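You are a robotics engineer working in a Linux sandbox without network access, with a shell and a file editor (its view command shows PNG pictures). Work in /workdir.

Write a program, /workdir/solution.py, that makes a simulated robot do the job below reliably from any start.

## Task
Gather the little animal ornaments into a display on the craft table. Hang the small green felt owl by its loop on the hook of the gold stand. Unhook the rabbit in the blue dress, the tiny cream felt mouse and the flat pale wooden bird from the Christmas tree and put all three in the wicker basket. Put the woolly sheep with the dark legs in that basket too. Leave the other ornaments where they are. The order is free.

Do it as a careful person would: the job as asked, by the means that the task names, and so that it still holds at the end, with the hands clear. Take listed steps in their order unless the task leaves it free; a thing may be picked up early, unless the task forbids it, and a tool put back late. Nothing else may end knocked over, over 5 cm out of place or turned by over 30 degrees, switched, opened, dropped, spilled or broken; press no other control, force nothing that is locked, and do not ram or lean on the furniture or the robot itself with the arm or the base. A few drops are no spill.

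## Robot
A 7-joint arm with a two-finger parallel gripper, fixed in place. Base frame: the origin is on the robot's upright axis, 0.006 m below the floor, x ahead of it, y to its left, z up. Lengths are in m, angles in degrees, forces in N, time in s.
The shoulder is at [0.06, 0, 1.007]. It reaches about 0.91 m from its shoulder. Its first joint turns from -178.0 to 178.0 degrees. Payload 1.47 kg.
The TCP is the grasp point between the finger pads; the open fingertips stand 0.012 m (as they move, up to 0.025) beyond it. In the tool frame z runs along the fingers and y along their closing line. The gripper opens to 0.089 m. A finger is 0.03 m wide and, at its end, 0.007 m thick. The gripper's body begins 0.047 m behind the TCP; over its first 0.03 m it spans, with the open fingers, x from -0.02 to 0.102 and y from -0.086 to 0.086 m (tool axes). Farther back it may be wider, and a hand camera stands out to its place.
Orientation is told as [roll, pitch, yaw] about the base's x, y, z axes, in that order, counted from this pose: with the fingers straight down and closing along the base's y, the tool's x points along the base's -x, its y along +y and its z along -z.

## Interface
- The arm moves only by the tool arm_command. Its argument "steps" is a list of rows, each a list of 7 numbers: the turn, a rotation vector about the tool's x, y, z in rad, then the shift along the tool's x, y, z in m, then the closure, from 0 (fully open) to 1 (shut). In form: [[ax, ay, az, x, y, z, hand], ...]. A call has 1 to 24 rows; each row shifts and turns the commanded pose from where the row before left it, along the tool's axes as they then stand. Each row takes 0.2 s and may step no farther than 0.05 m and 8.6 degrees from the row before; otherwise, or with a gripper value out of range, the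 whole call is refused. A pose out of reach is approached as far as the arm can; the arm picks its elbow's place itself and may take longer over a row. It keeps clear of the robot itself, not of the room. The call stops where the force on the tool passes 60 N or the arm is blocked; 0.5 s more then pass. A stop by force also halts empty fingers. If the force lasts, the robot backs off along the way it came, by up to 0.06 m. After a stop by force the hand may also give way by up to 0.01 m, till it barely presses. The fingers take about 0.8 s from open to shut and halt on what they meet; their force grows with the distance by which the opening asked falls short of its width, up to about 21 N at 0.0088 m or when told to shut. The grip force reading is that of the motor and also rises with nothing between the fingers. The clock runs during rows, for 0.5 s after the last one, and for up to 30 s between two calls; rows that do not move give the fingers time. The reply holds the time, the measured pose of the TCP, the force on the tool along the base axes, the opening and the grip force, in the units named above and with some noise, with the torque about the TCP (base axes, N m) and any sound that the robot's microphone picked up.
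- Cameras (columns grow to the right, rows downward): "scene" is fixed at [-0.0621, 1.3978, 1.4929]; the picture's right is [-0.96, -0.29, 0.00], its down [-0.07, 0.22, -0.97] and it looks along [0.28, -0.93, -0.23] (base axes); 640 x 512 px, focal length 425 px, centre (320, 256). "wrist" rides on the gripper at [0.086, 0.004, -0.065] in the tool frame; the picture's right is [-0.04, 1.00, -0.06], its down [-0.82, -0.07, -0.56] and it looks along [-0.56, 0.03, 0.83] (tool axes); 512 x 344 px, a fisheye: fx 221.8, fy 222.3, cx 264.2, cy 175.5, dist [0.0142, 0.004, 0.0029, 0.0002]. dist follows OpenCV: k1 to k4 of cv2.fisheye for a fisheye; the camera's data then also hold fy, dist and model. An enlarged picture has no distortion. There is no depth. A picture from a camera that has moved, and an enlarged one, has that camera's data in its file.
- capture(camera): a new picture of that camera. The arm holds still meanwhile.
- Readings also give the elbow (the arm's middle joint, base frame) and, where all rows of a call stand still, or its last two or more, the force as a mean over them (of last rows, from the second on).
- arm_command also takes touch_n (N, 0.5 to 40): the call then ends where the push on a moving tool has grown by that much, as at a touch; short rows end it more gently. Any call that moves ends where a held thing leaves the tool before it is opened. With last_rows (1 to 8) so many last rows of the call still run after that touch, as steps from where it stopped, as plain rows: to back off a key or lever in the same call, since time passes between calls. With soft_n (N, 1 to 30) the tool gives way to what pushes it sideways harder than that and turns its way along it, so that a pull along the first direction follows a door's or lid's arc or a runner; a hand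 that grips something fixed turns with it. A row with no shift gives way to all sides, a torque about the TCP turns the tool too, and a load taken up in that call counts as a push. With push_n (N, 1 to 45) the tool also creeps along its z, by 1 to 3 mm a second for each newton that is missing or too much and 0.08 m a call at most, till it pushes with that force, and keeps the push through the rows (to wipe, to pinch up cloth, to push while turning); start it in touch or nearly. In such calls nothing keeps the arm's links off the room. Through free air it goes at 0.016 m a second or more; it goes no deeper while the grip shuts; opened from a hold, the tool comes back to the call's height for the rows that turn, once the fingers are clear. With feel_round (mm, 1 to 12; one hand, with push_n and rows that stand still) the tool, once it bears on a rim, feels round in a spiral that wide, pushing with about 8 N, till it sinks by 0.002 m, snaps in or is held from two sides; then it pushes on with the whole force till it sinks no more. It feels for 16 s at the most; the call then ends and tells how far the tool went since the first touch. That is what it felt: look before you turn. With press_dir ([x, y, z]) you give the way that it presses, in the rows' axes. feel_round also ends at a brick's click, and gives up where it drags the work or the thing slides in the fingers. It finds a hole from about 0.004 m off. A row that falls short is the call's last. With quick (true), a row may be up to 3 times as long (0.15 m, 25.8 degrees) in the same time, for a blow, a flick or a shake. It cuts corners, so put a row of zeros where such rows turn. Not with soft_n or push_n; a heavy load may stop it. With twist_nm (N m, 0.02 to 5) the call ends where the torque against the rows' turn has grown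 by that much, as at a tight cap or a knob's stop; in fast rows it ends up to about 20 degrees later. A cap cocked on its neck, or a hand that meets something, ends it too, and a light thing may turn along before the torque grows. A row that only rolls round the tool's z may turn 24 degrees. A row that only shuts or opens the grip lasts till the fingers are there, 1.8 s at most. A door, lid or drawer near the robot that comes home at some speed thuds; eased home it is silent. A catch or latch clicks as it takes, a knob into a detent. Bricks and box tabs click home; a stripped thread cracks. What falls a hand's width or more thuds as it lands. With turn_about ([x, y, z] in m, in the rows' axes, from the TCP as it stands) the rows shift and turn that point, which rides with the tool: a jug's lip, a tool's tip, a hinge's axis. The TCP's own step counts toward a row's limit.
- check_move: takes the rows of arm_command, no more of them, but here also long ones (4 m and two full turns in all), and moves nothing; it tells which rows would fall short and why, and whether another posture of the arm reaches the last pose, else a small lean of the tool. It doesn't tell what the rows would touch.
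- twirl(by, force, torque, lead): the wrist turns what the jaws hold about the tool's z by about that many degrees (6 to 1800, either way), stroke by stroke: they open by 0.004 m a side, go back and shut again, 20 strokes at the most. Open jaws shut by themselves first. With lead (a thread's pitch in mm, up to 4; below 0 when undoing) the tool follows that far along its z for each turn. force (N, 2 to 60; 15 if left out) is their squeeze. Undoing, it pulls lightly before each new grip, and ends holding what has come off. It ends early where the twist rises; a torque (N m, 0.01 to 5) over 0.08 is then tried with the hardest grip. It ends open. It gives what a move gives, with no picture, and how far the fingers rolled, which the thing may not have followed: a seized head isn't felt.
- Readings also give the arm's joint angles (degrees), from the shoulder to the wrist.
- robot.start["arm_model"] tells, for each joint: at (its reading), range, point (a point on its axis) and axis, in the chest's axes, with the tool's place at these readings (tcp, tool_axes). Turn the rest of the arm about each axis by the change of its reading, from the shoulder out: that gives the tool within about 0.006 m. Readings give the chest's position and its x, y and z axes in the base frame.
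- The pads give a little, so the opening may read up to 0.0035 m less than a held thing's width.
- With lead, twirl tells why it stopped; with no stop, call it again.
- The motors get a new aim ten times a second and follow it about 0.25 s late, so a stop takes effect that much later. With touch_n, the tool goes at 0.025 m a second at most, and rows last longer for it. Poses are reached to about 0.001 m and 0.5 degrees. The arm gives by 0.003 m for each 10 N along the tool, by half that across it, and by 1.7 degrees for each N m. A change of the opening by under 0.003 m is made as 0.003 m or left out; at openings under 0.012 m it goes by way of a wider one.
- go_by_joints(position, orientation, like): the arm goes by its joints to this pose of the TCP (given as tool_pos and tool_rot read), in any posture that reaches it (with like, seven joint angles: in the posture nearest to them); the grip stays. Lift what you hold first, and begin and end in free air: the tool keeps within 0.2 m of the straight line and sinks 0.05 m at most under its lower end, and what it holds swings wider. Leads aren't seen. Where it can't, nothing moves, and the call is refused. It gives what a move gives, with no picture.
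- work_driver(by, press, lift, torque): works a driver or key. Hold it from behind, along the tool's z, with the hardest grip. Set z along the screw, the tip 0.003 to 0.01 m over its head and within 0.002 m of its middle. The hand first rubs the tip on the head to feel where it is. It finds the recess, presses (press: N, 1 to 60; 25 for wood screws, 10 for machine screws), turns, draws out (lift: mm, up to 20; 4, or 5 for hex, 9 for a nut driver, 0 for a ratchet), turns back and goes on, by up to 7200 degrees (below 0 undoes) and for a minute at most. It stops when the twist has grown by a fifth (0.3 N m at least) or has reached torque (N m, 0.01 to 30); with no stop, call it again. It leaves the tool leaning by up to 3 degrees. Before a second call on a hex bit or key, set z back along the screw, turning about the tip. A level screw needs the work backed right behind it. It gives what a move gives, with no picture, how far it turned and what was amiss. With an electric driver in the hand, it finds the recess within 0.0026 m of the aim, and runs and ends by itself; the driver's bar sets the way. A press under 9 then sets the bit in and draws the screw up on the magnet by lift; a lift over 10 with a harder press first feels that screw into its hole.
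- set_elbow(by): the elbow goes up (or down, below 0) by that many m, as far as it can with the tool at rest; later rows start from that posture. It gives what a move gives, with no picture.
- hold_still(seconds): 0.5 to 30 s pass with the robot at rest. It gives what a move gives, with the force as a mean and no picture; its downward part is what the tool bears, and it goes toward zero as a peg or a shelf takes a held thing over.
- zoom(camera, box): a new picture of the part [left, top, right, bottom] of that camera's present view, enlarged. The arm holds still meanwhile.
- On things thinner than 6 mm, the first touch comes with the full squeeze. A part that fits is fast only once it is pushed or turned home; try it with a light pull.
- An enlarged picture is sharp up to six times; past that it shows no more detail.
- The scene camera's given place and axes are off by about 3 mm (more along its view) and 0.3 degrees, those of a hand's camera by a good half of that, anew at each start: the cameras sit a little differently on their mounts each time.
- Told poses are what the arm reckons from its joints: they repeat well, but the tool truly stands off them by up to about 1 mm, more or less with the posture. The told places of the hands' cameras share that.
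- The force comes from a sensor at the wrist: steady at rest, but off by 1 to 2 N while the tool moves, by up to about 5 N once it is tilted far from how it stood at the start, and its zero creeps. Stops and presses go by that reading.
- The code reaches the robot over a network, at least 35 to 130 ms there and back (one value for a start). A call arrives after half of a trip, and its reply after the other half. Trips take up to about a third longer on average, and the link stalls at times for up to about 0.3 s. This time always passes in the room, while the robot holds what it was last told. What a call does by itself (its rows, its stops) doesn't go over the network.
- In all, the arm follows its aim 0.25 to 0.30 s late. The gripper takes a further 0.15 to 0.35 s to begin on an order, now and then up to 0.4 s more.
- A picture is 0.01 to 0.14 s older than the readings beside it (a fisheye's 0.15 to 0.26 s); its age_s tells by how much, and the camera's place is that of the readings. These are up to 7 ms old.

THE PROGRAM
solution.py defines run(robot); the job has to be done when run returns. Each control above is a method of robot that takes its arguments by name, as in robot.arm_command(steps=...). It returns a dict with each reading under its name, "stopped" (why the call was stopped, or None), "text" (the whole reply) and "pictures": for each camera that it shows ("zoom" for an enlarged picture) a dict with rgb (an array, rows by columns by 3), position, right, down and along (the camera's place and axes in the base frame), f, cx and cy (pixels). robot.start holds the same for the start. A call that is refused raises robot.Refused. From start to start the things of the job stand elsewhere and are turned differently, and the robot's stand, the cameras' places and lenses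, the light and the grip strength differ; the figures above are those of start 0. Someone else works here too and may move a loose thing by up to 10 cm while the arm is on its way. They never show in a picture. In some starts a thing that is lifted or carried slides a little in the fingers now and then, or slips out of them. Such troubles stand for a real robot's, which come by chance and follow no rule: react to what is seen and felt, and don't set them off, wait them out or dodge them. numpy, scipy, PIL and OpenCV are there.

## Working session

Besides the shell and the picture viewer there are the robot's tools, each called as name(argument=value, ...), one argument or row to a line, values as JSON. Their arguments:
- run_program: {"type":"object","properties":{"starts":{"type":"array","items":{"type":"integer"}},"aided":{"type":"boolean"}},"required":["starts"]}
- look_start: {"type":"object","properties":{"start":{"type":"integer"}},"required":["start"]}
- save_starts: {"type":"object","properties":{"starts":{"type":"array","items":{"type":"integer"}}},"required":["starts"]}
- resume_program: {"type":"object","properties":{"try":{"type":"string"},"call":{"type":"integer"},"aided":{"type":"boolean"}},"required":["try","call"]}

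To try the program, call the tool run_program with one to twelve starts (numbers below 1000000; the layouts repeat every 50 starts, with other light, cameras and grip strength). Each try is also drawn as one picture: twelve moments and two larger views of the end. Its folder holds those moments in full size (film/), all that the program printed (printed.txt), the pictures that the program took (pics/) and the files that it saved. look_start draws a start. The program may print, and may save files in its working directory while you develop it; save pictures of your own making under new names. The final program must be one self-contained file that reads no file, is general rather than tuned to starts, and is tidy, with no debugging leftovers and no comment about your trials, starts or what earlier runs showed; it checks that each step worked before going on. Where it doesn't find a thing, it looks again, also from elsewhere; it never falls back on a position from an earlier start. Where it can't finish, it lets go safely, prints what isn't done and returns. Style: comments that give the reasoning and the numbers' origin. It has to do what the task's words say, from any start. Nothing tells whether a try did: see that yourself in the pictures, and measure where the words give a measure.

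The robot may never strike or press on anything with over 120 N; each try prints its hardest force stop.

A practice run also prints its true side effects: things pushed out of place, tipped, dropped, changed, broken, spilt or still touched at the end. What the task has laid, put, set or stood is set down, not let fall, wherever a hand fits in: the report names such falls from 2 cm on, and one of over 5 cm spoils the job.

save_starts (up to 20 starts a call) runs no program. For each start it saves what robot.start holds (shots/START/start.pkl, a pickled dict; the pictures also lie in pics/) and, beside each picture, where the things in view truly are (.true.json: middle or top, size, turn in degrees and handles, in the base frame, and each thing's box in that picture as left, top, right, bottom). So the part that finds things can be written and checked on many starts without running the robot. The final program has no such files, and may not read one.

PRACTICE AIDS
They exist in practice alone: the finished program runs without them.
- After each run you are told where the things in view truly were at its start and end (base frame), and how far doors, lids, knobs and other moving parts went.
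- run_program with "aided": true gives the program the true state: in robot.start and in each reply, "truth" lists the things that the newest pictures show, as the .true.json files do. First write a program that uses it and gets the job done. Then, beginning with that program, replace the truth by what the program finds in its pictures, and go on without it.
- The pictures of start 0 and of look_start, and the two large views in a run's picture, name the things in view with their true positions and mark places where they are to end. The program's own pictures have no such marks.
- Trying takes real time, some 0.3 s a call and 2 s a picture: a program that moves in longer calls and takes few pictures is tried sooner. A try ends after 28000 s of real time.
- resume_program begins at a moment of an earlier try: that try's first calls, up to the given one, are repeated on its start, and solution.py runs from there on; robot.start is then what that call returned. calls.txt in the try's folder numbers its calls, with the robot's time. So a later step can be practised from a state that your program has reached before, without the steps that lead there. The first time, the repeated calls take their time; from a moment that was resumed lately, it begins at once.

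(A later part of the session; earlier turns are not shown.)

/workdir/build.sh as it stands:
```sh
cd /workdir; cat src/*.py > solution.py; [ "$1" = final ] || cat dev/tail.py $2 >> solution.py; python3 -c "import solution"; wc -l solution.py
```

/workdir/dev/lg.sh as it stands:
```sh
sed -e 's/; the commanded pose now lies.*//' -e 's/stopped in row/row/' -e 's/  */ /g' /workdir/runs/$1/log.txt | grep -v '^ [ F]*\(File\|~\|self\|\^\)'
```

run_program(
  starts=[530,532,534,536,537,539,540,541,543,544,546,548],
)

```text
start 530: the program ran to its end; ended at 446 s after 268 calls; force stops 0; side effects: none; picture: runs/120_start530/film.png
truly, at the start (base frame, m): felt owl ornament middle [0.391, 0.343, 0.781], turned 42.0 degrees; display stand hook top [0.522, 0.517, 1.07], turned -149.0 degrees; wooden bird ornament middle [0.488, -0.205, 1.399], turned -50.0 degrees; wicker basket middle [0.179, 0.467, 0.815], turned 135.0 degrees; felt rabbit ornament middle [0.542, -0.271, 1.598], turned -50.0 degrees; felt mouse ornament middle [0.525, -0.19, 1.526], turned -49.0 degrees; felt sheep ornament middle [0.319, 0.243, 0.78], turned 44.0 degrees; large lace bow middle [0.39, -0.3, 1.134], turned -50.0 degrees; teal paper honeycomb ball middle [0.668, 0.002, 1.311], turned -50.0 degrees; large ribbon bow middle [0.407, -0.38, 1.247], turned -50.0 degrees; pink paper honeycomb drop middle [0.445, -0.376, 1.072], turned -50.0 degrees
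truly, at the end (base frame, m): felt owl ornament middle [0.518, 0.525, 1.031], turned 151.0 degrees; display stand hook top [0.522, 0.517, 1.07], turned -149.0 degrees; wooden bird ornament middle [0.24, 0.406, 0.808], turned 142.0 degrees; wicker basket middle [0.18, 0.468, 0.815], turned 135.0 degrees; felt rabbit ornament middle [0.18, 0.476, 0.808], turned -149.0 degrees; felt mouse ornament middle [0.181, 0.504, 0.788], turned 123.0 degrees; felt sheep ornament middle [0.192, 0.47, 0.788], turned -52.0 degrees
truly, parts that move: green fold-out ornament cover turns from 0 (shut) to 355 (open) degrees: -0 at the start, -0 to -0 on the way, -0 at the end; brown fold-out ornament cover turns from 0 (shut) to 355 (open) degrees: 354.8 at the start, 354.8 to 354.8 on the way, 354.8 at the end
All five animals are in their places.
steadied 0

start 532: the program ran to its end; ended at 518 s after 282 calls; force stops 0; side effects: none; picture: runs/120_start532/film.png
truly, at the start (base frame, m): felt owl ornament middle [0.414, 0.353, 0.769], turned 45.0 degrees; display stand hook top [0.523, 0.548, 1.058], turned -133.0 degrees; wicker basket middle [0.082, 0.537, 0.805], turned 130.0 degrees; felt rabbit ornament middle [0.603, -0.25, 1.586], turned -46.0 degrees; felt sheep ornament middle [0.347, 0.248, 0.768], turned 47.0 degrees; large lace bow middle [0.453, -0.289, 1.122], turned -46.0 degrees; large ribbon bow middle [0.475, -0.369, 1.235], turned -46.0 degrees; teal paper honeycomb ball middle [0.711, 0.03, 1.298], turned -46.0 degrees; pink paper honeycomb drop middle [0.513, -0.361, 1.059], turned -46.0 degrees
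truly, at the end (base frame, m): felt owl ornament middle [0.518, 0.554, 1.019], turned 159.0 degrees; display stand hook top [0.523, 0.548, 1.058], turned -133.0 degrees; wooden bird ornament middle [0.051, 0.616, 0.772], turned -53.0 degrees; wicker basket middle [0.082, 0.537, 0.805], turned 130.0 degrees; felt rabbit ornament middle [0.086, 0.518, 0.793], turned 68.0 degrees; felt mouse ornament middle [0.052, 0.507, 0.773], turned -53.0 degrees; felt sheep ornament middle [0.113, 0.552, 0.776], turned 119.0 degrees
truly, parts that move: green fold-out ornament cover turns from 0 (shut) to 355 (open) degrees: -0 at the start, -0 to -0 on the way, -0 at the end; brown fold-out ornament cover turns from 0 (shut) to 355 (open) degrees: 354.8 at the start, 354.8 to 354.8 on the way, 354.8 at the end
All five animals are in their places.
steadied 1 25

start 534: the program ran to its end; ended at 495 s after 266 calls; force stops 0; side effects: none; picture: runs/120_start534/film.png
truly, at the start (base frame, m): felt owl ornament middle [0.409, 0.548, 0.765], turned 50.0 degrees; display stand hook top [0.497, 0.72, 1.054], turned -121.0 degrees; wooden bird ornament middle [0.573, 0.017, 1.383], turned -42.0 degrees; wicker basket middle [0.125, 0.715, 0.801], turned -3.0 degrees; felt rabbit ornament middle [0.634, -0.042, 1.581], turned -42.0 degrees; felt mouse ornament middle [0.607, 0.035, 1.509], turned -42.0 degrees; felt sheep ornament middle [0.342, 0.434, 0.764], turned 52.0 degrees; large lace bow middle [0.487, -0.09, 1.118], turned -42.0 degrees; large ribbon bow middle [0.514, -0.168, 1.231], turned -42.0 degrees; pink paper honeycomb drop middle [0.551, -0.159, 1.055], turned -42.0 degrees; knitted skate ornament middle [0.581, -0.213,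 1.317], turned -42.0 degrees; teal paper honeycomb ball middle [0.725, 0.244, 1.294], turned -42.0 degrees
truly, at the end (base frame, m): felt owl ornament middle [0.488, 0.726, 1.015], turned -176.0 degrees; display stand hook top [0.497, 0.72, 1.054], turned -121.0 degrees; wooden bird ornament middle [0.098, 0.739, 0.791], turned 108.0 degrees; wicker basket middle [0.127, 0.716, 0.801], turned -4.0 degrees; felt rabbit ornament middle [0.11, 0.711, 0.785], turned -93.0 degrees; felt mouse ornament middle [0.114, 0.745, 0.772], turned 166.0 degrees; felt sheep ornament middle [0.147, 0.723, 0.772], turned -4.0 degrees
truly, parts that move: green fold-out ornament cover turns from 0 (shut) to 355 (open) degrees: -0 at the start, -0 to -0 on the way, -0 at the end; right table drawer slides from 0 (shut) to 320 (open) mm: 0 at the start, 0 to 0 on the way, 0 at the end; brown fold-out ornament cover turns from 0 (shut) to 355 (open) degrees: 354.8 at the start, 354.8 to 354.8 on the way, 354.8 at the end
All five animals are in their places.
steadied 0

start 536: the program ran to its end; ended at 483 s after 271 calls; force stops 0; side effects: none; picture: runs/120_start536/film.png
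truly, at the start (base frame, m): felt owl ornament middle [0.478, 0.433, 0.771], turned 42.0 degrees; display stand hook top [0.618, 0.571, 1.06], turned -123.0 degrees; wicker basket middle [0.236, 0.627, 0.805], turned -38.0 degrees; felt rabbit ornament middle [0.639, -0.179, 1.587], turned -49.0 degrees; felt mouse ornament middle [0.621, -0.099, 1.515], turned -48.0 degrees; felt sheep ornament middle [0.408, 0.331, 0.77], turned 44.0 degrees; large lace bow middle [0.488, -0.211, 1.124], turned -49.0 degrees; large ribbon bow middle [0.506, -0.291, 1.237], turned -49.0 degrees; pink paper honeycomb drop middle [0.544, -0.285, 1.061], turned -49.0 degrees; knitted skate ornament middle [0.567, -0.343, 1.323], turned -49.0 degrees; teal paper honeycomb ball middle [0.761, 0.096, 1.3], turned -49.0 degrees
truly, at the end (base frame, m): felt owl ornament middle [0.605, 0.573, 1.021], turned 178.0 degrees; display stand hook top [0.613, 0.567, 1.06], turned -119.0 degrees; wooden bird ornament middle [0.293, 0.574, 0.798], turned 174.0 degrees; wicker basket middle [0.235, 0.629, 0.805], turned -38.0 degrees; felt rabbit ornament middle [0.22, 0.647, 0.806], turned -132.0 degrees; felt mouse ornament middle [0.284, 0.624, 0.778], turned 102.0 degrees; felt sheep ornament middle [0.227, 0.645, 0.778], turned -30.0 degrees
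truly, parts that move: green fold-out ornament cover turns from 0 (shut) to 355 (open) degrees: -0 at the start, -0 to -0 on the way, -0 at the end; right table drawer slides from 0 (shut) to 320 (open) mm: 0 at the start, 0 to 0 on the way, 0 at the end; brown fold-out ornament cover turns from 0 (shut) to 355 (open) degrees: 354.8 at the start, 354.8 to 354.8 on the way, 354.8 at the end
All five animals are in their places.
steadied 0

start 537: the program ran to its end; ended at 493 s after 274 calls; force stops 0; side effects: none; picture: runs/120_start537/film.png
truly, at the start (base frame, m): felt owl ornament middle [0.358, 0.41, 0.78], turned 52.0 degrees; display stand hook top [0.464, 0.612, 1.069], turned -136.0 degrees; wooden bird ornament middle [0.558, -0.11, 1.398], turned -39.0 degrees; wicker basket middle [0.124, 0.527, 0.816], turned -69.0 degrees; felt rabbit ornament middle [0.624, -0.164, 1.597], turned -39.0 degrees; felt mouse ornament middle [0.592, -0.088, 1.525], turned -38.0 degrees; felt sheep ornament middle [0.307, 0.297, 0.78], turned 54.0 degrees; large lace bow middle [0.48, -0.222, 1.134], turned -39.0 degrees; large ribbon bow middle [0.512, -0.298, 1.246], turned -39.0 degrees; teal paper honeycomb ball middle [0.695, 0.128, 1.31], turned -39.0 degrees; pink paper honeycomb drop middle [0.549, -0.286, 1.071], turned -39.0 degrees
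truly, at the end (base frame, m): felt owl ornament middle [0.454, 0.621, 1.03], turned 170.0 degrees; display stand hook top [0.463, 0.612, 1.069], turned -136.0 degrees; wooden bird ornament middle [0.101, 0.503, 0.783], turned -141.0 degrees; wicker basket middle [0.124, 0.527, 0.816], turned -69.0 degrees; felt rabbit ornament middle [0.122, 0.503, 0.804], turned 52.0 degrees; felt mouse ornament middle [0.082, 0.54, 0.788], turned 97.0 degrees; felt sheep ornament middle [0.16, 0.522, 0.788], turned 108.0 degrees
truly, parts that move: green fold-out ornament cover turns from 0 (shut) to 355 (open) degrees: -0 at the start, -0 to -0 on the way, -0 at the end; brown fold-out ornament cover turns from 0 (shut) to 355 (open) degrees: 354.8 at the start, 354.8 to 354.8 on the way, 354.8 at the end
All five animals are in their places.
steadied 0

start 539: the program ran to its end; ended at 487 s after 268 calls; force stops 0; side effects: none; picture: runs/120_start539/film.png
truly, at the start (base frame, m): felt owl ornament middle [0.407, 0.414, 0.765], turned 54.0 degrees; display stand hook top [0.481, 0.577, 1.053], turned -111.0 degrees; wooden bird ornament middle [0.603, -0.106, 1.382], turned -39.0 degrees; wicker basket middle [0.203, 0.491, 0.799], turned -133.0 degrees; felt rabbit ornament middle [0.668, -0.161, 1.581], turned -39.0 degrees; felt mouse ornament middle [0.636, -0.085, 1.509], turned -39.0 degrees; felt sheep ornament middle [0.353, 0.302, 0.764], turned 54.0 degrees; large lace bow middle [0.524, -0.218, 1.118], turned -39.0 degrees; large ribbon bow middle [0.555, -0.294, 1.23], turned -39.0 degrees; pink paper honeycomb drop middle [0.592, -0.282, 1.055], turned -39.0 degrees; teal paper honeycomb ball middle [0.741, 0.13,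 1.294], turned -39.0 degrees
truly, at the end (base frame, m): felt owl ornament middle [0.471, 0.581, 1.014], turned -176.0 degrees; display stand hook top [0.481, 0.577, 1.053], turned -111.0 degrees; wooden bird ornament middle [0.127, 0.451, 0.767], turned 39.0 degrees; wicker basket middle [0.204, 0.49, 0.799], turned -133.0 degrees; felt rabbit ornament middle [0.221, 0.514, 0.784], turned -51.0 degrees; felt mouse ornament middle [0.215, 0.539, 0.772], turned -153.0 degrees; felt sheep ornament middle [0.174, 0.505, 0.771], turned -138.0 degrees
truly, parts that move: right table drawer slides from 0 (shut) to 320 (open) mm: 0 at the start, 0 to 0 on the way, 0 at the end; green fold-out ornament cover turns from 0 (shut) to 355 (open) degrees: -0 at the start, -0 to -0 on the way, -0 at the end; brown fold-out ornament cover turns from 0 (shut) to 355 (open) degrees: 354.8 at the start, 354.8 to 354.8 on the way, 354.8 at the end
All five animals are in their places.
steadied 0

start 540: the program ran to its end; ended at 472 s after 268 calls; force stops 0; side effects: none; picture: runs/120_start540/film.png
truly, at the start (base frame, m): felt owl ornament middle [0.363, 0.481, 0.775], turned 49.0 degrees; display stand hook top [0.447, 0.646, 1.064], turned -120.0 degrees; wooden bird ornament middle [0.535, -0.048, 1.393], turned -42.0 degrees; wicker basket middle [0.136, 0.573, 0.811], turned 135.0 degrees; felt rabbit ornament middle [0.598, -0.106, 1.592], turned -42.0 degrees; felt mouse ornament middle [0.57, -0.028, 1.52], turned -41.0 degrees; felt sheep ornament middle [0.305, 0.371, 0.775], turned 51.0 degrees; large lace bow middle [0.452, -0.156, 1.129], turned -42.0 degrees; large ribbon bow middle [0.48, -0.233, 1.241], turned -42.0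 degrees; pink paper honeycomb drop middle [0.517, -0.223, 1.066], turned -42.0 degrees; teal paper honeycomb ball middle [0.685, 0.182, 1.305], turned -42.0 degrees; knitted skate ornament middle [0.546, -0.277, 1.327], turned -42.0 degrees; large bead garland middle [0.672, -0.233, 1.225]
truly, at the end (base frame, m): felt owl ornament middle [0.438, 0.65, 1.025], turned -177.0 degrees; display stand hook top [0.447, 0.646, 1.064], turned -120.0 degrees; wooden bird ornament middle [0.092, 0.659, 0.778], turned -24.0 degrees; wicker basket middle [0.136, 0.573, 0.811], turned 135.0 degrees; felt rabbit ornament middle [0.143, 0.559, 0.808], turned 53.0 degrees; felt mouse ornament middle [0.138, 0.62, 0.782], turned -55.0 degrees; felt sheep ornament middle [0.157, 0.571, 0.782], turned -57.0 degrees
truly, parts that move: green fold-out ornament cover turns from 0 (shut) to 355 (open) degrees: -0 at the start, -0 to -0 on the way, -0 at the end
All five animals are in their places.
steadied 0

start 541: the program ran to its end; ended at 491 s after 266 calls; force stops 0; side effects: none; picture: runs/120_start541/film.png
truly, at the start (base frame, m): felt owl ornament middle [0.415, 0.469, 0.771], turned 49.0 degrees; display stand hook top [0.528, 0.629, 1.06], turned -117.0 degrees; wooden bird ornament middle [0.576, -0.063, 1.388], turned -43.0 degrees; wicker basket middle [0.087, 0.658, 0.807], turned 103.0 degrees; felt rabbit ornament middle [0.638, -0.122, 1.587], turned -43.0 degrees; felt mouse ornament middle [0.611, -0.044, 1.515], turned -43.0 degrees; felt sheep ornament middle [0.349, 0.357, 0.77], turned 55.0 degrees; large lace bow middle [0.49, -0.169, 1.124], turned -43.0 degrees; large ribbon bow middle [0.517, -0.247, 1.236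], turned -43.0 degrees; pink paper honeycomb drop middle [0.554, -0.238, 1.061], turned -43.0 degrees; teal paper honeycomb ball middle [0.73, 0.164, 1.3], turned -43.0 degrees; knitted skate ornament middle [0.583, -0.293, 1.323], turned -43.0 degrees
truly, at the end (base frame, m): felt owl ornament middle [0.521, 0.632, 1.021], turned -171.0 degrees; display stand hook top [0.528, 0.629, 1.06], turned -117.0 degrees; wooden bird ornament middle [0.086, 0.56, 0.773], turned 121.0 degrees; wicker basket middle [0.087, 0.658, 0.807], turned 103.0 degrees; felt rabbit ornament middle [0.08, 0.668, 0.801], turned 17.0 degrees; felt mouse ornament middle [0.061, 0.625, 0.778], turned -86.0 degrees; felt sheep ornament middle [0.113, 0.662, 0.778], turned 91.0 degrees
truly, parts that move: green fold-out ornament cover turns from 0 (shut) to 355 (open) degrees: -0 at the start, -0 to -0 on the way, -0 at the end; brown fold-out ornament cover turns from 0 (shut) to 355 (open) degrees: 354.8 at the start, 354.8 to 354.8 on the way, 354.8 at the end
All five animals are in their places.
steadied 0

start 543: the program ran to its end; ended at 467 s after 267 calls; force stops 0; side effects: none; picture: runs/120_start543/film.png
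truly, at the start (base frame, m): felt owl ornament middle [0.371, 0.419, 0.77], turned 51.0 degrees; display stand hook top [0.48, 0.624, 1.059], turned -140.0 degrees; wicker basket middle [0.116, 0.54, 0.805], turned 56.0 degrees; felt rabbit ornament middle [0.607, -0.167, 1.586], turned -41.0 degrees; felt mouse ornament middle [0.579, -0.09, 1.514], turned -41.0 degrees; felt sheep ornament middle [0.314, 0.31, 0.769], turned 52.0 degrees; large lace bow middle [0.461, -0.217, 1.123], turned -41.0 degrees; large ribbon bow middle [0.489, -0.295, 1.236], turned -41.0 degrees; teal paper honeycomb ball middle [0.693, 0.121, 1.299], turned -41.0 degrees; pink paper honeycomb drop middle [0.526, -0.285, 1.06], turned -41.0 degrees; knitted skate ornament middle [0.556, -0.339, 1.322], turned -41.0 degrees
truly, at the end (base frame, m): felt owl ornament middle [0.473, 0.632, 1.02], turned 160.0 degrees; display stand hook top [0.48, 0.624, 1.059], turned -140.0 degrees; wooden bird ornament middle [0.038, 0.48, 0.772], turned 75.0 degrees; wicker basket middle [0.113, 0.544, 0.805], turned 56.0 degrees; felt rabbit ornament middle [0.1, 0.527, 0.794], turned 63.0 degrees; felt mouse ornament middle [0.144, 0.525, 0.773], turned 36.0 degrees; felt sheep ornament middle [0.103, 0.549, 0.777], turned 57.0 degrees
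truly, parts that move: green fold-out ornament cover turns from 0 (shut) to 355 (open) degrees: -0 at the start, -0 to -0 on the way, -0 at the end
All five animals are in their places.
steadied 0

start 544: the program ran to its end; ended at 493 s after 278 calls; force stops 0; side effects: none; picture: runs/120_start544/film.png
truly, at the start (base frame, m): felt owl ornament middle [0.455, 0.342, 0.779], turned 42.0 degrees; display stand hook top [0.569, 0.526, 1.068], turned -124.0 degrees; wicker basket middle [0.227, 0.454, 0.813], turned -57.0 degrees; felt rabbit ornament middle [0.613, -0.269, 1.596], turned -49.0 degrees; felt mouse ornament middle [0.595, -0.189, 1.523], turned -49.0 degrees; felt sheep ornament middle [0.384, 0.241, 0.778], turned 44.0 degrees; large lace bow middle [0.461, -0.3, 1.132], turned -49.0 degrees; large ribbon bow middle [0.479, -0.381, 1.245], turned -49.0 degrees; teal paper honeycomb ball middle [0.736, 0.005, 1.308], turned -49.0 degrees; pink paper honeycomb drop middle [0.517, -0.376, 1.069], turned -49.0 degrees
truly, at the end (base frame, m): felt owl ornament middle [0.558, 0.534, 1.029], turned 170.0 degrees; display stand hook top [0.569, 0.526, 1.068], turned -124.0 degrees; wooden bird ornament middle [0.235, 0.508, 0.804], turned -46.0 degrees; wicker basket middle [0.285, 0.446, 0.813], turned -57.0 degrees; felt rabbit ornament middle [0.298, 0.428, 0.806], turned 53.0 degrees; felt mouse ornament middle [0.296, 0.487, 0.786], turned 97.0 degrees; felt sheep ornament middle [0.318, 0.444, 0.786], turned 118.0 degrees
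truly, parts that move: green fold-out ornament cover turns from 0 (shut) to 355 (open) degrees: -0 at the start, -0 to -0 on the way, -0 at the end; brown fold-out ornament cover turns from 0 (shut) to 355 (open) degrees: 354.8 at the start, 354.8 to 354.8 on the way, 354.8 at the end
All five animals are in their places.
steadied 0

start 546: the program ran to its end; ended at 510 s after 272 calls; force stops 0; side effects: none; picture: runs/120_start546/film.png
truly, at the start (base frame, m): felt owl ornament middle [0.401, 0.431, 0.77], turned 49.0 degrees; display stand hook top [0.506, 0.591, 1.059], turned -123.0 degrees; wicker basket middle [0.102, 0.6, 0.803], turned -59.0 degrees; felt rabbit ornament middle [0.637, -0.156, 1.587], turned -41.0 degrees; felt mouse ornament middle [0.609, -0.079, 1.514], turned -41.0 degrees; felt sheep ornament middle [0.343, 0.321, 0.769], turned 51.0 degrees; large lace bow middle [0.49, -0.206, 1.123], turned -41.0 degrees; large ribbon bow middle [0.518, -0.284, 1.236], turned -41.0 degrees; teal paper honeycomb ball middle [0.723, 0.132, 1.299], turned -41.0 degrees; pink paper honeycomb drop middle [0.555, -0.274, 1.06], turned -41.0 degrees; knitted skate ornament middle [0.585, -0.328, 1.322], turned -41.0 degrees
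truly, at the end (base frame, m): felt owl ornament middle [0.501, 0.595, 1.02], turned 174.0 degrees; display stand hook top [0.506, 0.591, 1.059], turned -123.0 degrees; wooden bird ornament middle [0.114, 0.558, 0.772], turned 4.0 degrees; wicker basket middle [0.102, 0.601, 0.803], turned -59.0 degrees; felt rabbit ornament middle [0.093, 0.626, 0.801], turned -117.0 degrees; felt mouse ornament middle [0.16, 0.568, 0.773], turned 108.0 degrees; felt sheep ornament middle [0.122, 0.633, 0.777], turned 130.0 degrees
truly, parts that move: green fold-out ornament cover turns from 0 (shut) to 355 (open) degrees: -0 at the start, -0 to -0 on the way, -0 at the end; right table drawer slides from 0 (shut) to 320 (open) mm: 0 at the start, 0 to 0 on the way, 0 at the end; brown fold-out ornament cover turns from 0 (shut) to 355 (open) degrees: 354.8 at the start, 354.8 to 354.8 on the way, 354.8 at the end
All five animals are in their places.
steadied 0

start 548: the program ran to its end; ended at 493 s after 270 calls; force stops 0; side effects: none; picture: runs/120_start548/film.png
truly, at the start (base frame, m): felt owl ornament middle [0.388, 0.444, 0.781], turned 51.0 degrees; display stand hook top [0.49, 0.601, 1.07], turned -132.0 degrees; wooden bird ornament middle [0.578, -0.081, 1.399], turned -39.0 degrees; wicker basket middle [0.073, 0.584, 0.816], turned -57.0 degrees; felt rabbit ornament middle [0.642, -0.136, 1.598], turned -39.0 degrees; felt mouse ornament middle [0.611, -0.06, 1.525], turned -39.0 degrees; felt sheep ornament middle [0.332, 0.33, 0.78], turned 54.0 degrees; large lace bow middle [0.498, -0.192, 1.134], turned -39.0 degrees; large ribbon bow middle [0.529, -0.268, 1.247], turned -39.0 degrees; pink paper honeycomb drop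 middle [0.566, -0.257, 1.072], turned -39.0 degrees; teal paper honeycomb ball middle [0.718, 0.154, 1.311], turned -39.0 degrees; knitted skate ornament middle [0.597, -0.31, 1.333], turned -39.0 degrees
truly, at the end (base frame, m): felt owl ornament middle [0.482, 0.608, 1.031], turned 161.0 degrees; display stand hook top [0.49, 0.602, 1.07], turned -132.0 degrees; wooden bird ornament middle [0.117, 0.513, 0.807], turned 139.0 degrees; wicker basket middle [0.073, 0.584, 0.816], turned -57.0 degrees; felt rabbit ornament middle [0.072, 0.598, 0.798], turned -176.0 degrees; felt mouse ornament middle [0.024, 0.584, 0.788], turned -72.0 degrees; felt sheep ornament middle [0.109, 0.591, 0.788], turned 122.0 degrees
truly, parts that move: green fold-out ornament cover turns from 0 (shut) to 355 (open) degrees: -0 at the start, -0 to -0 on the way, -0 at the end; brown fold-out ornament cover turns from 0 (shut) to 355 (open) degrees: 354.8 at the start, 354.8 to 354.8 on the way, 354.8 at the end
All five animals are in their places.
steadied 0
```

```bash
cd /workdir; sh dev/lg.sh 120_start544 | cut -c1-150 | grep -E 'basket/[14]|lay_in_basket' | awk '/FIT/{if(p){p=0;next} p=1} !/FIT/{p=0} {print}' | head -16; cp -r src dev/src_v16; sh build.sh final; cp solution.py dev/solution_v16.py; awk 'length>116{print FILENAME": "FNR": "length}' solution.py; python3 -m pyflakes solution.py 2>&1 | head; grep -n -i -E 'open\(|pickle|truth|debug|trial|start [0-9]|earlier run|TODO' solution.py; diff dev/solution_v14.py solution.py
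```

```text
 FIT Lying basket/4 likeness=0.54 middle=[0.22 0.453 0.861] yaw=304.86 origin=[0.22 0.453 0.861]
 FIT Lying basket/1 likeness=0.57 middle=[0.219 0.464 0.846] yaw=124.66 origin=[0.219 0.464 0.846]
34 lay_in_basket:1470 t58 [0.221 0.479 0.95 ] [ 43 -4 33 130 -23 37 58] [ 0.1 -0.5 -0.1] 0.0267 24.5
 FIT Lying basket/1 likeness=0.6 middle=[0.281 0.45 0.854] yaw=482.55 origin=[0.281 0.45 0.854]
36 lay_in_basket:1479 t60 [0.221 0.478 0.95 ] [ 43 -4 32 130 -23 37 58] [ 0.3 -0.5 -0.1] 0.0267 24.9
 FIT Lying basket/1 likeness=0.64 middle=[0.282 0.45 0.854] yaw=482.48 origin=[0.282 0.45 0.854]
 FIT Lying basket/1 likeness=0.64 middle=[0.28 0.448 0.854] yaw=122.07 origin=[0.28 0.448 0.854]
41 lay_in_basket:1470 t66 [0.291 0.432 0.948] [ 37 -8 28 135 -17 33 46] [ 0.1 -0.5 -0.2] 0.0267 25.0
42 lay_in_basket:1473 t68 [0.291 0.431 0.899] [ 35 -2 29 138 -28 25 55] [-0.1 -0.2 -0.3] 0.0267 24.6
43 lay_in_basket:1475 t73 [0.292 0.431 0.808] [ 38 13 22 137 -60 18 83] [ 0.3 -0.2 -0.2] 0.0267 25.1 row 21: TOUCH
44 lay_in_basket:1483 t74 [0.29 0.431 0.812] [ 38 12 23 137 -59 18 82] [-0.3 0.2 -0.4] 0.0267 25.1
45 lay_in_basket:1484 t76 [0.29 0.431 0.812] [ 38 12 23 137 -59 18 82] [0.1 0.1 0.3] 0.0405 3.6
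46 lay_in_basket:1484 t77 [0.29 0.431 0.812] [ 38 12 23 137 -59 18 82] [-0.3 -0.2 0.1] 0.0495 0.1
47 lay_in_basket:1484 t79 [0.29 0.431 0.812] [ 38 12 23 137 -59 18 82] [-0.5 -0.1 -0.2] 0.0603 0.1
48 lay_in_basket:1490 t81 [0.29 0.431 0.899] [ 35 -2 29 138 -28 25 55] [-0.5 -0.5 -0.3] 0.0603 0.1
49 lay_in_basket:1490 t83 [0.292 0.432 0.948] [ 37 -7 28 135 -17 33 46] [ 0.4 -0.3 -0.6] 0.0603 0.1
1698 solution.py
python3.13: No module named pyflakes
182c182
< # The round animals as (height, radius) in mm, from head to hem.
---
> # The round ornaments as (height, radius) in mm, from head to hem.
186a187
>     "bauble": [(-9, 9), (-15, 14), (-22, 16), (-29, 14), (-35, 9)],
200c201
<         self.solid = {"mouse": cream, "bird": cream, "rabbit": blue}
---
>         self.solid = {"mouse": cream, "bird": cream, "bauble": cream, "rabbit": blue}
268c269
<     The round animals show every view the same outline; the bird's plate faces along its yaw.
---
>     The round ones show every view the same outline; the bird's plate faces along its yaw.
302a304,307
>         # A pale bauble fills much of an animal's outline, but fits its own clearly better.
>         _, bauble = climb(lambda knots: body_score(views, "bauble", knots), self.knot, 3 * MM, rounds=4)
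>         if bauble > self.body + 0.08:
>             self.body = 0.0
329c334
<     fits = [Hanging(views, kind, knots[i], 4 * MM) for i in best_apart(knots, scores, 0.025, 6)]
---
>     fits = [Hanging(views, kind, knots[i], 4 * MM) for i in best_apart(knots, scores, 0.025, 10)]
658a664
> FOLDED = 0.33  # the camera's least distance out from the shoulder over the table; the elbow is shut at 0.25
724c730
<         self.carrying, self.hard_stops = False, 0
---
>         self.carrying, self.hard_stops, self.dodges = False, 0, 0
766a773,779
>             elif "near the robot's body" in stopped and self.dodges < 8:
>                 self.dodges += 1
>                 self.raise_elbow(-0.02)  # it has drifted toward the robot's mast, and swings clear as it sinks
>             elif stopped:
>                 self.hard_stops += 1
>                 raise Trouble(stopped)
>             if stopped:
770,772d782
<             if stopped:
<                 self.hard_stops += 1
<                 raise Trouble(stopped)
833,834c843,844
<     def raise_elbow(self):
<         self.note(self.call("set_elbow", by=0.1))
---
>     def raise_elbow(self, by):
>         self.note(self.call("set_elbow", by=by))
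969a980
>     beyond, beside, _ = ((places - foot.middle) @ turn(UP, azimuth(place))).T
972a984
>                    np.maximum(0.04 - beyond, np.abs(beside) - 0.16),  # the way there, which must not lead under it
1084c1096
<         arm.raise_elbow()
---
>         arm.raise_elbow(0.1)
1195c1207
< HANGING_LIKENESS = {"mouse": 0.45, "bird": 0.74, "rabbit": 0.5}
---
> HANGING_LIKENESS = {"mouse": 0.45, "bird": 0.62, "rabbit": 0.5}
1300c1312,1313
<             limit = 0.72 if out > azimuth(self.foot.middle) + 18 else radial(self.foot.middle) - 0.15
---
>             passes = (self.foot.middle - SHOULDER) @ heading(out - 90) > 0.22
>             limit = 0.72 if passes else radial(self.foot.middle) - 0.15
1302c1315
<             over = polar(out, min(radial(over), limit), self.table + 0.24 + 0.08 * beyond)
---
>             over = polar(out, np.clip(radial(over), FOLDED, limit), self.table + 0.24 + 0.08 * beyond)
1308a1322
>             self.to_table()  # the stand may be in the direct way to the next place
1518c1532
<         up = (0, -0.04, 0.03)[self.tree_surveys % 3]
---
>         degrees, up = ((degrees, 0), (degrees - 10, -0.04), (degrees + 6, 0.03))[self.tree_surveys % 3]
```

run_program(
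  starts=[1003,1007,1011,1015,1019,1023,1027,1031,1035,1039,1043,1047],
)

```text
start 1003: the program ran to its end; ended at 562 s after 284 calls; force stops 0; side effects: none; picture: runs/121_start1003/film.png
truly, at the start (base frame, m): felt owl ornament middle [0.524, 0.017, 0.772], turned 4.0 degrees; display stand hook top [0.719, 0.054, 1.061], turned -158.0 degrees; wicker basket middle [0.461, 0.336, 0.807], turned -65.0 degrees; felt rabbit ornament middle [0.268, -0.561, 1.589], turned -87.0 degrees; felt mouse ornament middle [0.303, -0.487, 1.517], turned -87.0 degrees; felt sheep ornament middle [0.405, -0.018, 0.771], turned 7.0 degrees
truly, at the end (base frame, m): felt owl ornament middle [0.713, 0.068, 1.022], turned 137.0 degrees; display stand hook top [0.719, 0.054, 1.061], turned -158.0 degrees; wooden bird ornament middle [0.443, 0.427, 0.775], turned -45.0 degrees; wicker basket middle [0.464, 0.336, 0.807], turned -65.0 degrees; felt rabbit ornament middle [0.463, 0.318, 0.8], turned 57.0 degrees; felt mouse ornament middle [0.482, 0.365, 0.779], turned 111.0 degrees; felt sheep ornament middle [0.503, 0.34, 0.779], turned 118.0 degrees
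truly, parts that move: green fold-out ornament cover turns from 0 (shut) to 355 (open) degrees: -0 at the start, -0 to -0 on the way, -0 at the end; right table drawer slides from 0 (shut) to 320 (open) mm: 0 at the start, 0 to 0 on the way, 0 at the end; brown fold-out ornament cover turns from 0 (shut) to 355 (open) degrees: 354.8 at the start, 354.8 to 354.8 on the way, 354.8 at the end
All five animals are in their places.

start 1007: the program ran to its end; ended at 493 s after 265 calls; force stops 0; side effects: none; picture: runs/121_start1007/film.png
truly, at the start (base frame, m): felt owl ornament middle [0.386, 0.321, 0.778], turned 46.0 degrees; display stand hook top [0.494, 0.484, 1.067], turned -126.0 degrees; wooden bird ornament middle [0.522, -0.218, 1.395], turned -45.0 degrees; wicker basket middle [0.197, 0.449, 0.813], turned -47.0 degrees; felt rabbit ornament middle [0.58, -0.28, 1.594], turned -45.0 degrees; felt mouse ornament middle [0.557, -0.201, 1.522], turned -45.0 degrees; felt sheep ornament middle [0.32, 0.216, 0.777], turned 47.0 degrees; large lace bow middle [0.431, -0.32, 1.131], turned -45.0 degrees; teal paper honeycomb ball middle [0.686, 0.001, 1.307], turned -45.0 degrees; large ribbon bow middle [0.453, -0.399, 1.243], turned -45.0 degrees; pink paper honeycomb drop middle [0.491, -0.392, 1.068], turned -45.0 degrees
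truly, at the end (base frame, m): felt owl ornament middle [0.487, 0.489, 1.027], turned 173.0 degrees; display stand hook top [0.494, 0.484, 1.067], turned -126.0 degrees; wooden bird ornament middle [0.135, 0.509, 0.804], turned 11.0 degrees; wicker basket middle [0.198, 0.452, 0.813], turned -47.0 degrees; felt rabbit ornament middle [0.213, 0.425, 0.8], turned 64.0 degrees; felt mouse ornament middle [0.242, 0.438, 0.785], turned 100.0 degrees; felt sheep ornament middle [0.212, 0.491, 0.785], turned 154.0 degrees
truly, parts that move: green fold-out ornament cover turns from 0 (shut) to 355 (open) degrees: -0 at the start, -0 to -0 on the way, -0 at the end; right table drawer slides from 0 (shut) to 320 (open) mm: 0 at the start, 0 to 0 on the way, 0 at the end; brown fold-out ornament cover turns from 0 (shut) to 355 (open) degrees: 354.8 at the start, 354.8 to 354.8 on the way, 354.8 at the end
All five animals are in their places.

start 1011: the program ran to its end; ended at 597 s after 332 calls; force stops 0; side effects: none; picture: runs/121_start1011/film.png
truly, at the start (base frame, m): felt owl ornament middle [0.393, 0.35, 0.78], turned 41.0 degrees; display stand hook top [0.502, 0.515, 1.069], turned -131.0 degrees; wooden bird ornament middle [0.487, -0.198, 1.397], turned -50.0 degrees; wicker basket middle [0.15, 0.535, 0.816], turned -47.0 degrees; felt rabbit ornament middle [0.54, -0.264, 1.596], turned -50.0 degrees; felt mouse ornament middle [0.524, -0.183, 1.524], turned -50.0 degrees; felt sheep ornament middle [0.319, 0.25, 0.779], turned 43.0 degrees; large lace bow middle [0.389, -0.292, 1.133], turned -50.0 degrees; teal paper honeycomb ball middle [0.668, 0.008, 1.309], turned -50.0 degrees; large ribbon bow middle [0.405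, -0.373, 1.245], turned -50.0 degrees; pink paper honeycomb drop middle [0.443, -0.368, 1.07], turned -50.0 degrees
truly, at the end (base frame, m): felt owl ornament middle [0.493, 0.523, 1.03], turned 171.0 degrees; display stand hook top [0.502, 0.515, 1.069], turned -131.0 degrees; wooden bird ornament middle [0.1, 0.619, 0.782], turned -27.0 degrees; wicker basket middle [0.149, 0.537, 0.816], turned -46.0 degrees; felt rabbit ornament middle [0.152, 0.522, 0.794], turned 40.0 degrees; felt mouse ornament middle [0.223, 0.518, 0.783], turned 125.0 degrees; felt sheep ornament middle [0.102, 0.53, 0.787], turned -73.0 degrees
truly, parts that move: green fold-out ornament cover turns from 0 (shut) to 355 (open) degrees: -0 at the start, -0 to -0 on the way, -0 at the end; brown fold-out ornament cover turns from 0 (shut) to 355 (open) degrees: 354.8 at the start, 354.8 to 354.8 on the way, 354.8 at the end
The sheep: it slipped from the fingers.
The owl: it slipped from the fingers.
All five animals are in their places.

start 1015: the program ran to its end; ended at 517 s after 275 calls; force stops 0; side effects: none; picture: runs/121_start1015/film.png
truly, at the start (base frame, m): felt owl ornament middle [0.431, 0.313, 0.765], turned 46.0 degrees; display stand hook top [0.553, 0.463, 1.054], turned -117.0 degrees; wooden bird ornament middle [0.568, -0.226, 1.382], turned -45.0 degrees; wicker basket middle [0.152, 0.501, 0.799], turned 50.0 degrees; felt rabbit ornament middle [0.626, -0.288, 1.581], turned -45.0 degrees; felt mouse ornament middle [0.603, -0.209, 1.509], turned -45.0 degrees; felt sheep ornament middle [0.366, 0.208, 0.764], turned 47.0 degrees; large lace bow middle [0.477, -0.328, 1.118], turned -45.0 degrees; teal paper honeycomb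 ball middle [0.732, -0.006, 1.294], turned -45.0 degrees; large ribbon bow middle [0.5, -0.407, 1.23], turned -45.0 degrees; pink paper honeycomb drop middle [0.537, -0.4, 1.055], turned -45.0 degrees; knitted skate ornament middle [0.564, -0.456, 1.317], turned -45.0 degrees; mint bauble middle [0.689, -0.169, 1.576], turned -45.0 degrees; large bead garland middle [0.692, -0.42, 1.214]
truly, at the end (base frame, m): felt owl ornament middle [0.544, 0.468, 1.014], turned -180.0 degrees; display stand hook top [0.553, 0.464, 1.054], turned -118.0 degrees; wooden bird ornament middle [0.166, 0.551, 0.767], turned 150.0 degrees; wicker basket middle [0.153, 0.503, 0.799], turned 50.0 degrees; felt rabbit ornament middle [0.131, 0.484, 0.787], turned -14.0 degrees; felt mouse ornament middle [0.208, 0.508, 0.772], turned -125.0 degrees; felt sheep ornament middle [0.119, 0.519, 0.772], turned -125.0 degrees
truly, parts that move: green fold-out ornament cover turns from 0 (shut) to 355 (open) degrees: -0 at the start, -0 to -0 on the way, -0 at the end; right table drawer slides from 0 (shut) to 320 (open) mm: 0 at the start, 0 to 0 on the way, 0 at the end; brown fold-out ornament cover turns from 0 (shut) to 355 (open) degrees: 354.8 at the start, 354.8 to 354.8 on the way, 354.8 at the end
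All five animals are in their places.

start 1019: the program ran to its end; ended at 499 s after 266 calls; force stops 0; side effects: none; picture: runs/121_start1019/film.png
truly, at the start (base frame, m): felt owl ornament middle [0.334, 0.381, 0.778], turned 46.0 degrees; display stand hook top [0.444, 0.563, 1.067], turned -120.0 degrees; wooden bird ornament middle [0.476, -0.156, 1.396], turned -45.0 degrees; wicker basket middle [0.019, 0.642, 0.812], turned 55.0 degrees; felt rabbit ornament middle [0.535, -0.218, 1.595], turned -45.0 degrees; felt mouse ornament middle [0.512, -0.139, 1.522], turned -45.0 degrees; felt sheep ornament middle [0.27, 0.275, 0.777], turned 48.0 degrees; large lace bow middle [0.386, -0.259, 1.131], turned -45.0 degrees; teal paper honeycomb ball middle [0.638, 0.065, 1.308], turned -45.0 degrees; large ribbon bow middle [0.41, -0.338, 1.244], turned -45.0 degrees; pink paper honeycomb drop middle [0.447, -0.33, 1.069], turned -45.0 degrees; bauble middle [0.648, 0.227, 1.048], turned -45.0 degrees
truly, at the end (base frame, m): felt owl ornament middle [0.435, 0.57, 1.028], turned -179.0 degrees; display stand hook top [0.444, 0.565, 1.067], turned -121.0 degrees; wooden bird ornament middle [-0.049, 0.609, 0.78], turned 29.0 degrees; wicker basket middle [0.02, 0.646, 0.812], turned 55.0 degrees; felt rabbit ornament middle [0.032, 0.654, 0.813], turned 158.0 degrees; felt mouse ornament middle [-0.024, 0.636, 0.785], turned 43.0 degrees; felt sheep ornament middle [0.022, 0.662, 0.785], turned 57.0 degrees
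truly, parts that move: green fold-out ornament cover turns from 0 (shut) to 355 (open) degrees: -0 at the start, -0 to -0 on the way, -0 at the end; brown fold-out ornament cover turns from 0 (shut) to 355 (open) degrees: 354.8 at the start, 354.8 to 354.8 on the way, 354.8 at the end
All five animals are in their places.

start 1023: the program ran to its end; ended at 511 s after 271 calls; force stops 0; side effects: none; picture: runs/121_start1023/film.png
truly, at the start (base frame, m): felt owl ornament middle [0.536, -0.026, 0.784], turned -1.0 degrees; display stand hook top [0.769, 0.01, 1.072], turned 162.0 degrees; wooden bird ornament middle [0.236, -0.497, 1.401], turned -92.0 degrees; wicker basket middle [0.477, 0.141, 0.817], turned 172.0 degrees; felt rabbit ornament middle [0.232, -0.582, 1.6], turned -92.0 degrees; felt mouse ornament middle [0.273, -0.511, 1.528], turned -92.0 degrees; felt sheep ornament middle [0.41, -0.051, 0.782], turned 1.0 degrees
truly, at the end (base frame, m): felt owl ornament middle [0.774, 0.024, 1.033], turned 96.0 degrees; display stand hook top [0.769, 0.011, 1.072], turned 161.0 degrees; wooden bird ornament middle [0.394, 0.156, 0.809], turned -2.0 degrees; wicker basket middle [0.478, 0.141, 0.817], turned 172.0 degrees; felt rabbit ornament middle [0.501, 0.148, 0.807], turned -105.0 degrees; felt mouse ornament middle [0.461, 0.165, 0.791], turned 136.0 degrees; felt sheep ornament middle [0.471, 0.149, 0.791], turned -140.0 degrees
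truly, parts that move: green fold-out ornament cover turns from 0 (shut) to 355 (open) degrees: -0 at the start, -0 to -0 on the way, -0 at the end; brown fold-out ornament cover turns from 0 (shut) to 355 (open) degrees: 354.8 at the start, 354.8 to 354.8 on the way, 354.8 at the end
All five animals are in their places.

start 1027: the program ran to its end; ended at 1014 s after 577 calls; force stops 0; side effects: owl on the floor; picture: runs/121_start1027/film.png
truly, at the start (base frame, m): felt owl ornament middle [0.401, 0.483, 0.782], turned 50.0 degrees; display stand hook top [0.529, 0.654, 1.071], turned -131.0 degrees; wooden bird ornament middle [0.581, -0.043, 1.399], turned -41.0 degrees; wicker basket middle [0.076, 0.669, 0.817], turned 124.0 degrees; felt rabbit ornament middle [0.644, -0.1, 1.598], turned -41.0 degrees; felt mouse ornament middle [0.615, -0.024, 1.526], turned -41.0 degrees; felt sheep ornament middle [0.345, 0.373, 0.781], turned 52.0 degrees; large lace bow middle [0.498, -0.152, 1.135], turned -41.0 degrees; large ribbon bow middle [0.527, -0.229, 1.247], turned -41.0 degrees; pink paper honeycomb drop middle [0.564, -0.219, 1.072], turned -41.0 degrees; knitted skate ornament middle [0.595, -0.273, 1.334], turned -41.0 degrees; teal paper honeycomb ball middle [0.727, 0.188, 1.311], turned -41.0 degrees
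truly, at the end (base frame, m): display stand hook top [0.529, 0.654, 1.071], turned -131.0 degrees; wooden bird ornament middle [0.151, 0.63, 0.785], turned 134.0 degrees; wicker basket middle [0.075, 0.674, 0.817], turned 124.0 degrees; felt rabbit ornament middle [0.074, 0.696, 0.809], turned 172.0 degrees; felt mouse ornament middle [0.121, 0.651, 0.789], turned 103.0 degrees; felt sheep ornament middle [0.077, 0.691, 0.788], turned -49.0 degrees
truly, parts that move: green fold-out ornament cover turns from 0 (shut) to 355 (open) degrees: -0 at the start, -0 to -0 on the way, -0 at the end; right table drawer slides from 0 (shut) to 320 (open) mm: 0 at the start, 0 to 0 on the way, 0 at the end; brown fold-out ornament cover turns from 0 (shut) to 355 (open) degrees: 354.8 at the start, 354.8 to 354.8 on the way, 354.8 at the end
The owl: it slipped from the fingers.
The owl: the owl was not seen on the table.
The owl: the owl was not seen on the table.
The owl: the owl was not seen on the table.
The owl: the owl was not seen on the table.
The owl: the owl was not seen on the table.
The owl: the owl was not seen on the table.
Not done: the owl.

start 1031: the program ran to its end; ended at 1382 s after 790 calls; force stops 0; side effects: none; picture: runs/121_start1031/film.png
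truly, at the start (base frame, m): felt owl ornament middle [0.509, -0.031, 0.768], turned 1.0 degrees; display stand hook top [0.721, -0.008, 1.057], turned 161.0 degrees; wicker basket middle [0.407, 0.356, 0.803], turned 100.0 degrees; felt rabbit ornament middle [0.231, -0.598, 1.585], turned -89.0 degrees; felt mouse ornament middle [0.27, -0.526, 1.513], turned -89.0 degrees; felt sheep ornament middle [0.389, -0.061, 0.767], turned 3.0 degrees
truly, at the end (base frame, m): felt owl ornament middle [0.447, 0.373, 0.78], turned -43.0 degrees; display stand hook top [0.721, -0.008, 1.057], turned 161.0 degrees; wooden bird ornament middle [0.46, 0.297, 0.771], turned 129.0 degrees; wicker basket middle [0.413, 0.361, 0.803], turned 101.0 degrees; felt rabbit ornament middle [0.411, 0.387, 0.798], turned -143.0 degrees; felt mouse ornament middle [0.441, 0.335, 0.775], turned -96.0 degrees; felt sheep ornament middle [0.401, 0.383, 0.775], turned -90.0 degrees
truly, parts that move: green fold-out ornament cover turns from 0 (shut) to 355 (open) degrees: -0 at the start, -0 to -0 on the way, -0 at the end; brown fold-out ornament cover turns from 0 (shut) to 355 (open) degrees: 354.8 at the start, 354.8 to 354.8 on the way, 354.8 at the end
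The sheep: it slipped from the fingers.
The sheep: it was not seen in the basket.
The sheep: the fingers did not meet the table where it was seen.
The sheep: the fingers did not meet the table where it was seen.
The sheep: the fingers did not meet the table where it was seen.
The owl: the owl was not seen on the table.
The owl: the owl was not seen on the table.
The owl: the owl was not seen on the table.
The owl: the owl was not seen on the table.
The owl: the owl was not seen on the table.
The owl: the owl was not seen on the table.
The owl: the owl was not seen on the table.
Not done: the owl.

start 1035: the program ran to its end; ended at 1077 s after 637 calls; force stops 0; side effects: none; picture: runs/121_start1035/film.png
truly, at the start (base frame, m): felt owl ornament middle [0.427, 0.463, 0.776], turned 47.0 degrees; display stand hook top [0.535, 0.642, 1.065], turned -127.0 degrees; wicker basket middle [0.225, 0.583, 0.81], turned 55.0 degrees; felt rabbit ornament middle [0.626, -0.137, 1.593], turned -45.0 degrees; felt mouse ornament middle [0.603, -0.058, 1.521], turned -45.0 degrees; felt sheep ornament middle [0.357, 0.353, 0.776], turned 54.0 degrees; large lace bow middle [0.477, -0.178, 1.13], turned -45.0 degrees; large ribbon bow middle [0.5, -0.257, 1.242], turned -45.0 degrees; pink paper honeycomb drop middle [0.537, -0.249, 1.067], turned -45.0 degrees; knitted skate ornament middle [0.564, -0.305, 1.328], turned -45.0 degrees; teal paper honeycomb ball middle [0.73, 0.145, 1.306], turned -45.0 degrees
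truly, at the end (base frame, m): felt owl ornament middle [0.369, 0.56, 0.778], turned 57.0 degrees; display stand hook top [0.535, 0.642, 1.065], turned -127.0 degrees; wooden bird ornament middle [0.155, 0.524, 0.779], turned 70.0 degrees; wicker basket middle [0.226, 0.585, 0.81], turned 54.0 degrees; felt rabbit ornament middle [0.231, 0.565, 0.786], turned -41.0 degrees; felt mouse ornament middle [0.23, 0.654, 0.779], turned -138.0 degrees; felt sheep ornament middle [0.187, 0.597, 0.784], turned -119.0 degrees
truly, parts that move: green fold-out ornament cover turns from 0 (shut) to 355 (open) degrees: -0 at the start, -0 to -0 on the way, -0 at the end; brown fold-out ornament cover turns from 0 (shut) to 355 (open) degrees: 354.8 at the start, 354.8 to 354.8 on the way, 354.8 at the end; right table drawer slides from 0 (shut) to 320 (open) mm: 0 at the start, 0 to 0 on the way, 0 at the end
The owl: it slipped from the fingers.
The owl: it slipped from the fingers.
The owl: the owl was not seen on the table.
The owl: the owl was not seen on the table.
The owl: the owl was not seen on the table.
The owl: the owl was not seen on the table.
The owl: the owl was not seen on the table.
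Not done: the owl.

start 1039: the program ran to its end; ended at 530 s after 275 calls; force stops 0; side effects: none; picture: runs/121_start1039/film.png
truly, at the start (base frame, m): felt owl ornament middle [0.407, 0.414, 0.765], turned 52.0 degrees; display stand hook top [0.481, 0.577, 1.053], turned -111.0 degrees; wicker basket middle [0.203, 0.491, 0.799], turned -133.0 degrees; felt rabbit ornament middle [0.668, -0.161, 1.581], turned -39.0 degrees; felt mouse ornament middle [0.636, -0.085, 1.509], turned -39.0 degrees; felt sheep ornament middle [0.353, 0.302, 0.764], turned 54.0 degrees; large lace bow middle [0.524, -0.218, 1.118], turned -39.0 degrees; large ribbon bow middle [0.555, -0.294, 1.23], turned -39.0 degrees; pink paper honeycomb drop middle [0.592, -0.282, 1.055], turned -39.0 degrees; teal paper honeycomb ball middle [0.741, 0.13, 1.294], turned -39.0 degrees
truly, at the end (base frame, m): felt owl ornament middle [0.473, 0.58, 1.014], turned -176.0 degrees; display stand hook top [0.481, 0.576, 1.053], turned -111.0 degrees; wooden bird ornament middle [0.118, 0.437, 0.767], turned 68.0 degrees; wicker basket middle [0.203, 0.491, 0.799], turned -133.0 degrees; felt rabbit ornament middle [0.214, 0.484, 0.793], turned 137.0 degrees; felt mouse ornament middle [0.24, 0.479, 0.772], turned 14.0 degrees; felt sheep ornament middle [0.175, 0.509, 0.771], turned -133.0 degrees
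truly, parts that move: green fold-out ornament cover turns from 0 (shut) to 355 (open) degrees: -0 at the start, -0 to -0 on the way, -0 at the end; brown fold-out ornament cover turns from 0 (shut) to 355 (open) degrees: 354.8 at the start, 354.8 to 354.8 on the way, 354.8 at the end
All five animals are in their places.

start 1043: the program ran to its end; ended at 587 s after 309 calls; force stops 0; side effects: none; picture: runs/121_start1043/film.png
truly, at the start (base frame, m): felt owl ornament middle [0.372, 0.419, 0.77], turned 50.0 degrees; display stand hook top [0.48, 0.624, 1.059], turned -140.0 degrees; wicker basket middle [0.116, 0.54, 0.805], turned 56.0 degrees; felt rabbit ornament middle [0.607, -0.167, 1.586], turned -41.0 degrees; felt mouse ornament middle [0.579, -0.09, 1.514], turned -41.0 degrees; felt sheep ornament middle [0.313, 0.31, 0.769], turned 51.0 degrees; large lace bow middle [0.461, -0.217, 1.123], turned -41.0 degrees; large ribbon bow middle [0.489, -0.295, 1.236], turned -41.0 degrees; teal paper honeycomb ball middle [0.693, 0.121, 1.299], turned -41.0 degrees; pink paper honeycomb drop middle [0.526, -0.285, 1.06], turned -41.0 degrees; knitted skate ornament middle [0.556, -0.339, 1.322], turned -41.0 degrees
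truly, at the end (base frame, m): felt owl ornament middle [0.474, 0.631, 1.02], turned 160.0 degrees; display stand hook top [0.48, 0.624, 1.059], turned -140.0 degrees; wooden bird ornament middle [0.082, 0.537, 0.778], turned -98.0 degrees; wicker basket middle [0.117, 0.544, 0.805], turned 56.0 degrees; felt rabbit ornament middle [0.107, 0.529, 0.793], turned -3.0 degrees; felt mouse ornament middle [0.075, 0.552, 0.778], turned -148.0 degrees; felt sheep ornament middle [0.125, 0.567, 0.777], turned 54.0 degrees
truly, parts that move: green fold-out ornament cover turns from 0 (shut) to 355 (open) degrees: -0 at the start, -0 to -0 on the way, -0 at the end
The owl: it slipped from the fingers.
All five animals are in their places.

start 1047: the program ran to its end; ended at 512 s after 267 calls; force stops 0; side effects: none; picture: runs/121_start1047/film.png
truly, at the start (base frame, m): felt owl ornament middle [0.409, -0.061, 0.772], turned -2.0 degrees; display stand hook top [0.606, -0.03, 1.061], turned 178.0 degrees; wicker basket middle [0.338, 0.292, 0.806], turned 93.0 degrees; felt rabbit ornament middle [0.082, -0.601, 1.589], turned -95.0 degrees; felt mouse ornament middle [0.127, -0.532, 1.517], turned -94.0 degrees; felt sheep ornament middle [0.288, -0.08, 0.771], turned 0.0 degrees
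truly, at the end (base frame, m): felt owl ornament middle [0.604, -0.019, 1.022], turned 122.0 degrees; display stand hook top [0.604, -0.03, 1.061], turned 179.0 degrees; wooden bird ornament middle [0.359, 0.37, 0.774], turned -68.0 degrees; wicker basket middle [0.346, 0.274, 0.806], turned 93.0 degrees; felt rabbit ornament middle [0.335, 0.263, 0.792], turned 7.0 degrees; felt mouse ornament middle [0.379, 0.276, 0.775], turned 83.0 degrees; felt sheep ornament middle [0.374, 0.205, 0.781], turned 15.0 degrees
truly, parts that move: right table drawer slides from 0 (shut) to 320 (open) mm: 0 at the start, 0 to 0 on the way, 0 at the end; green fold-out ornament cover turns from 0 (shut) to 355 (open) degrees: -0 at the start, -0 to -0 on the way, -0 at the end; brown fold-out ornament cover turns from 0 (shut) to 355 (open) degrees: 354.8 at the start, 354.8 to 354.8 on the way, 354.8 at the end
The sheep: it slipped from the fingers.
All five animals are in their places.
```

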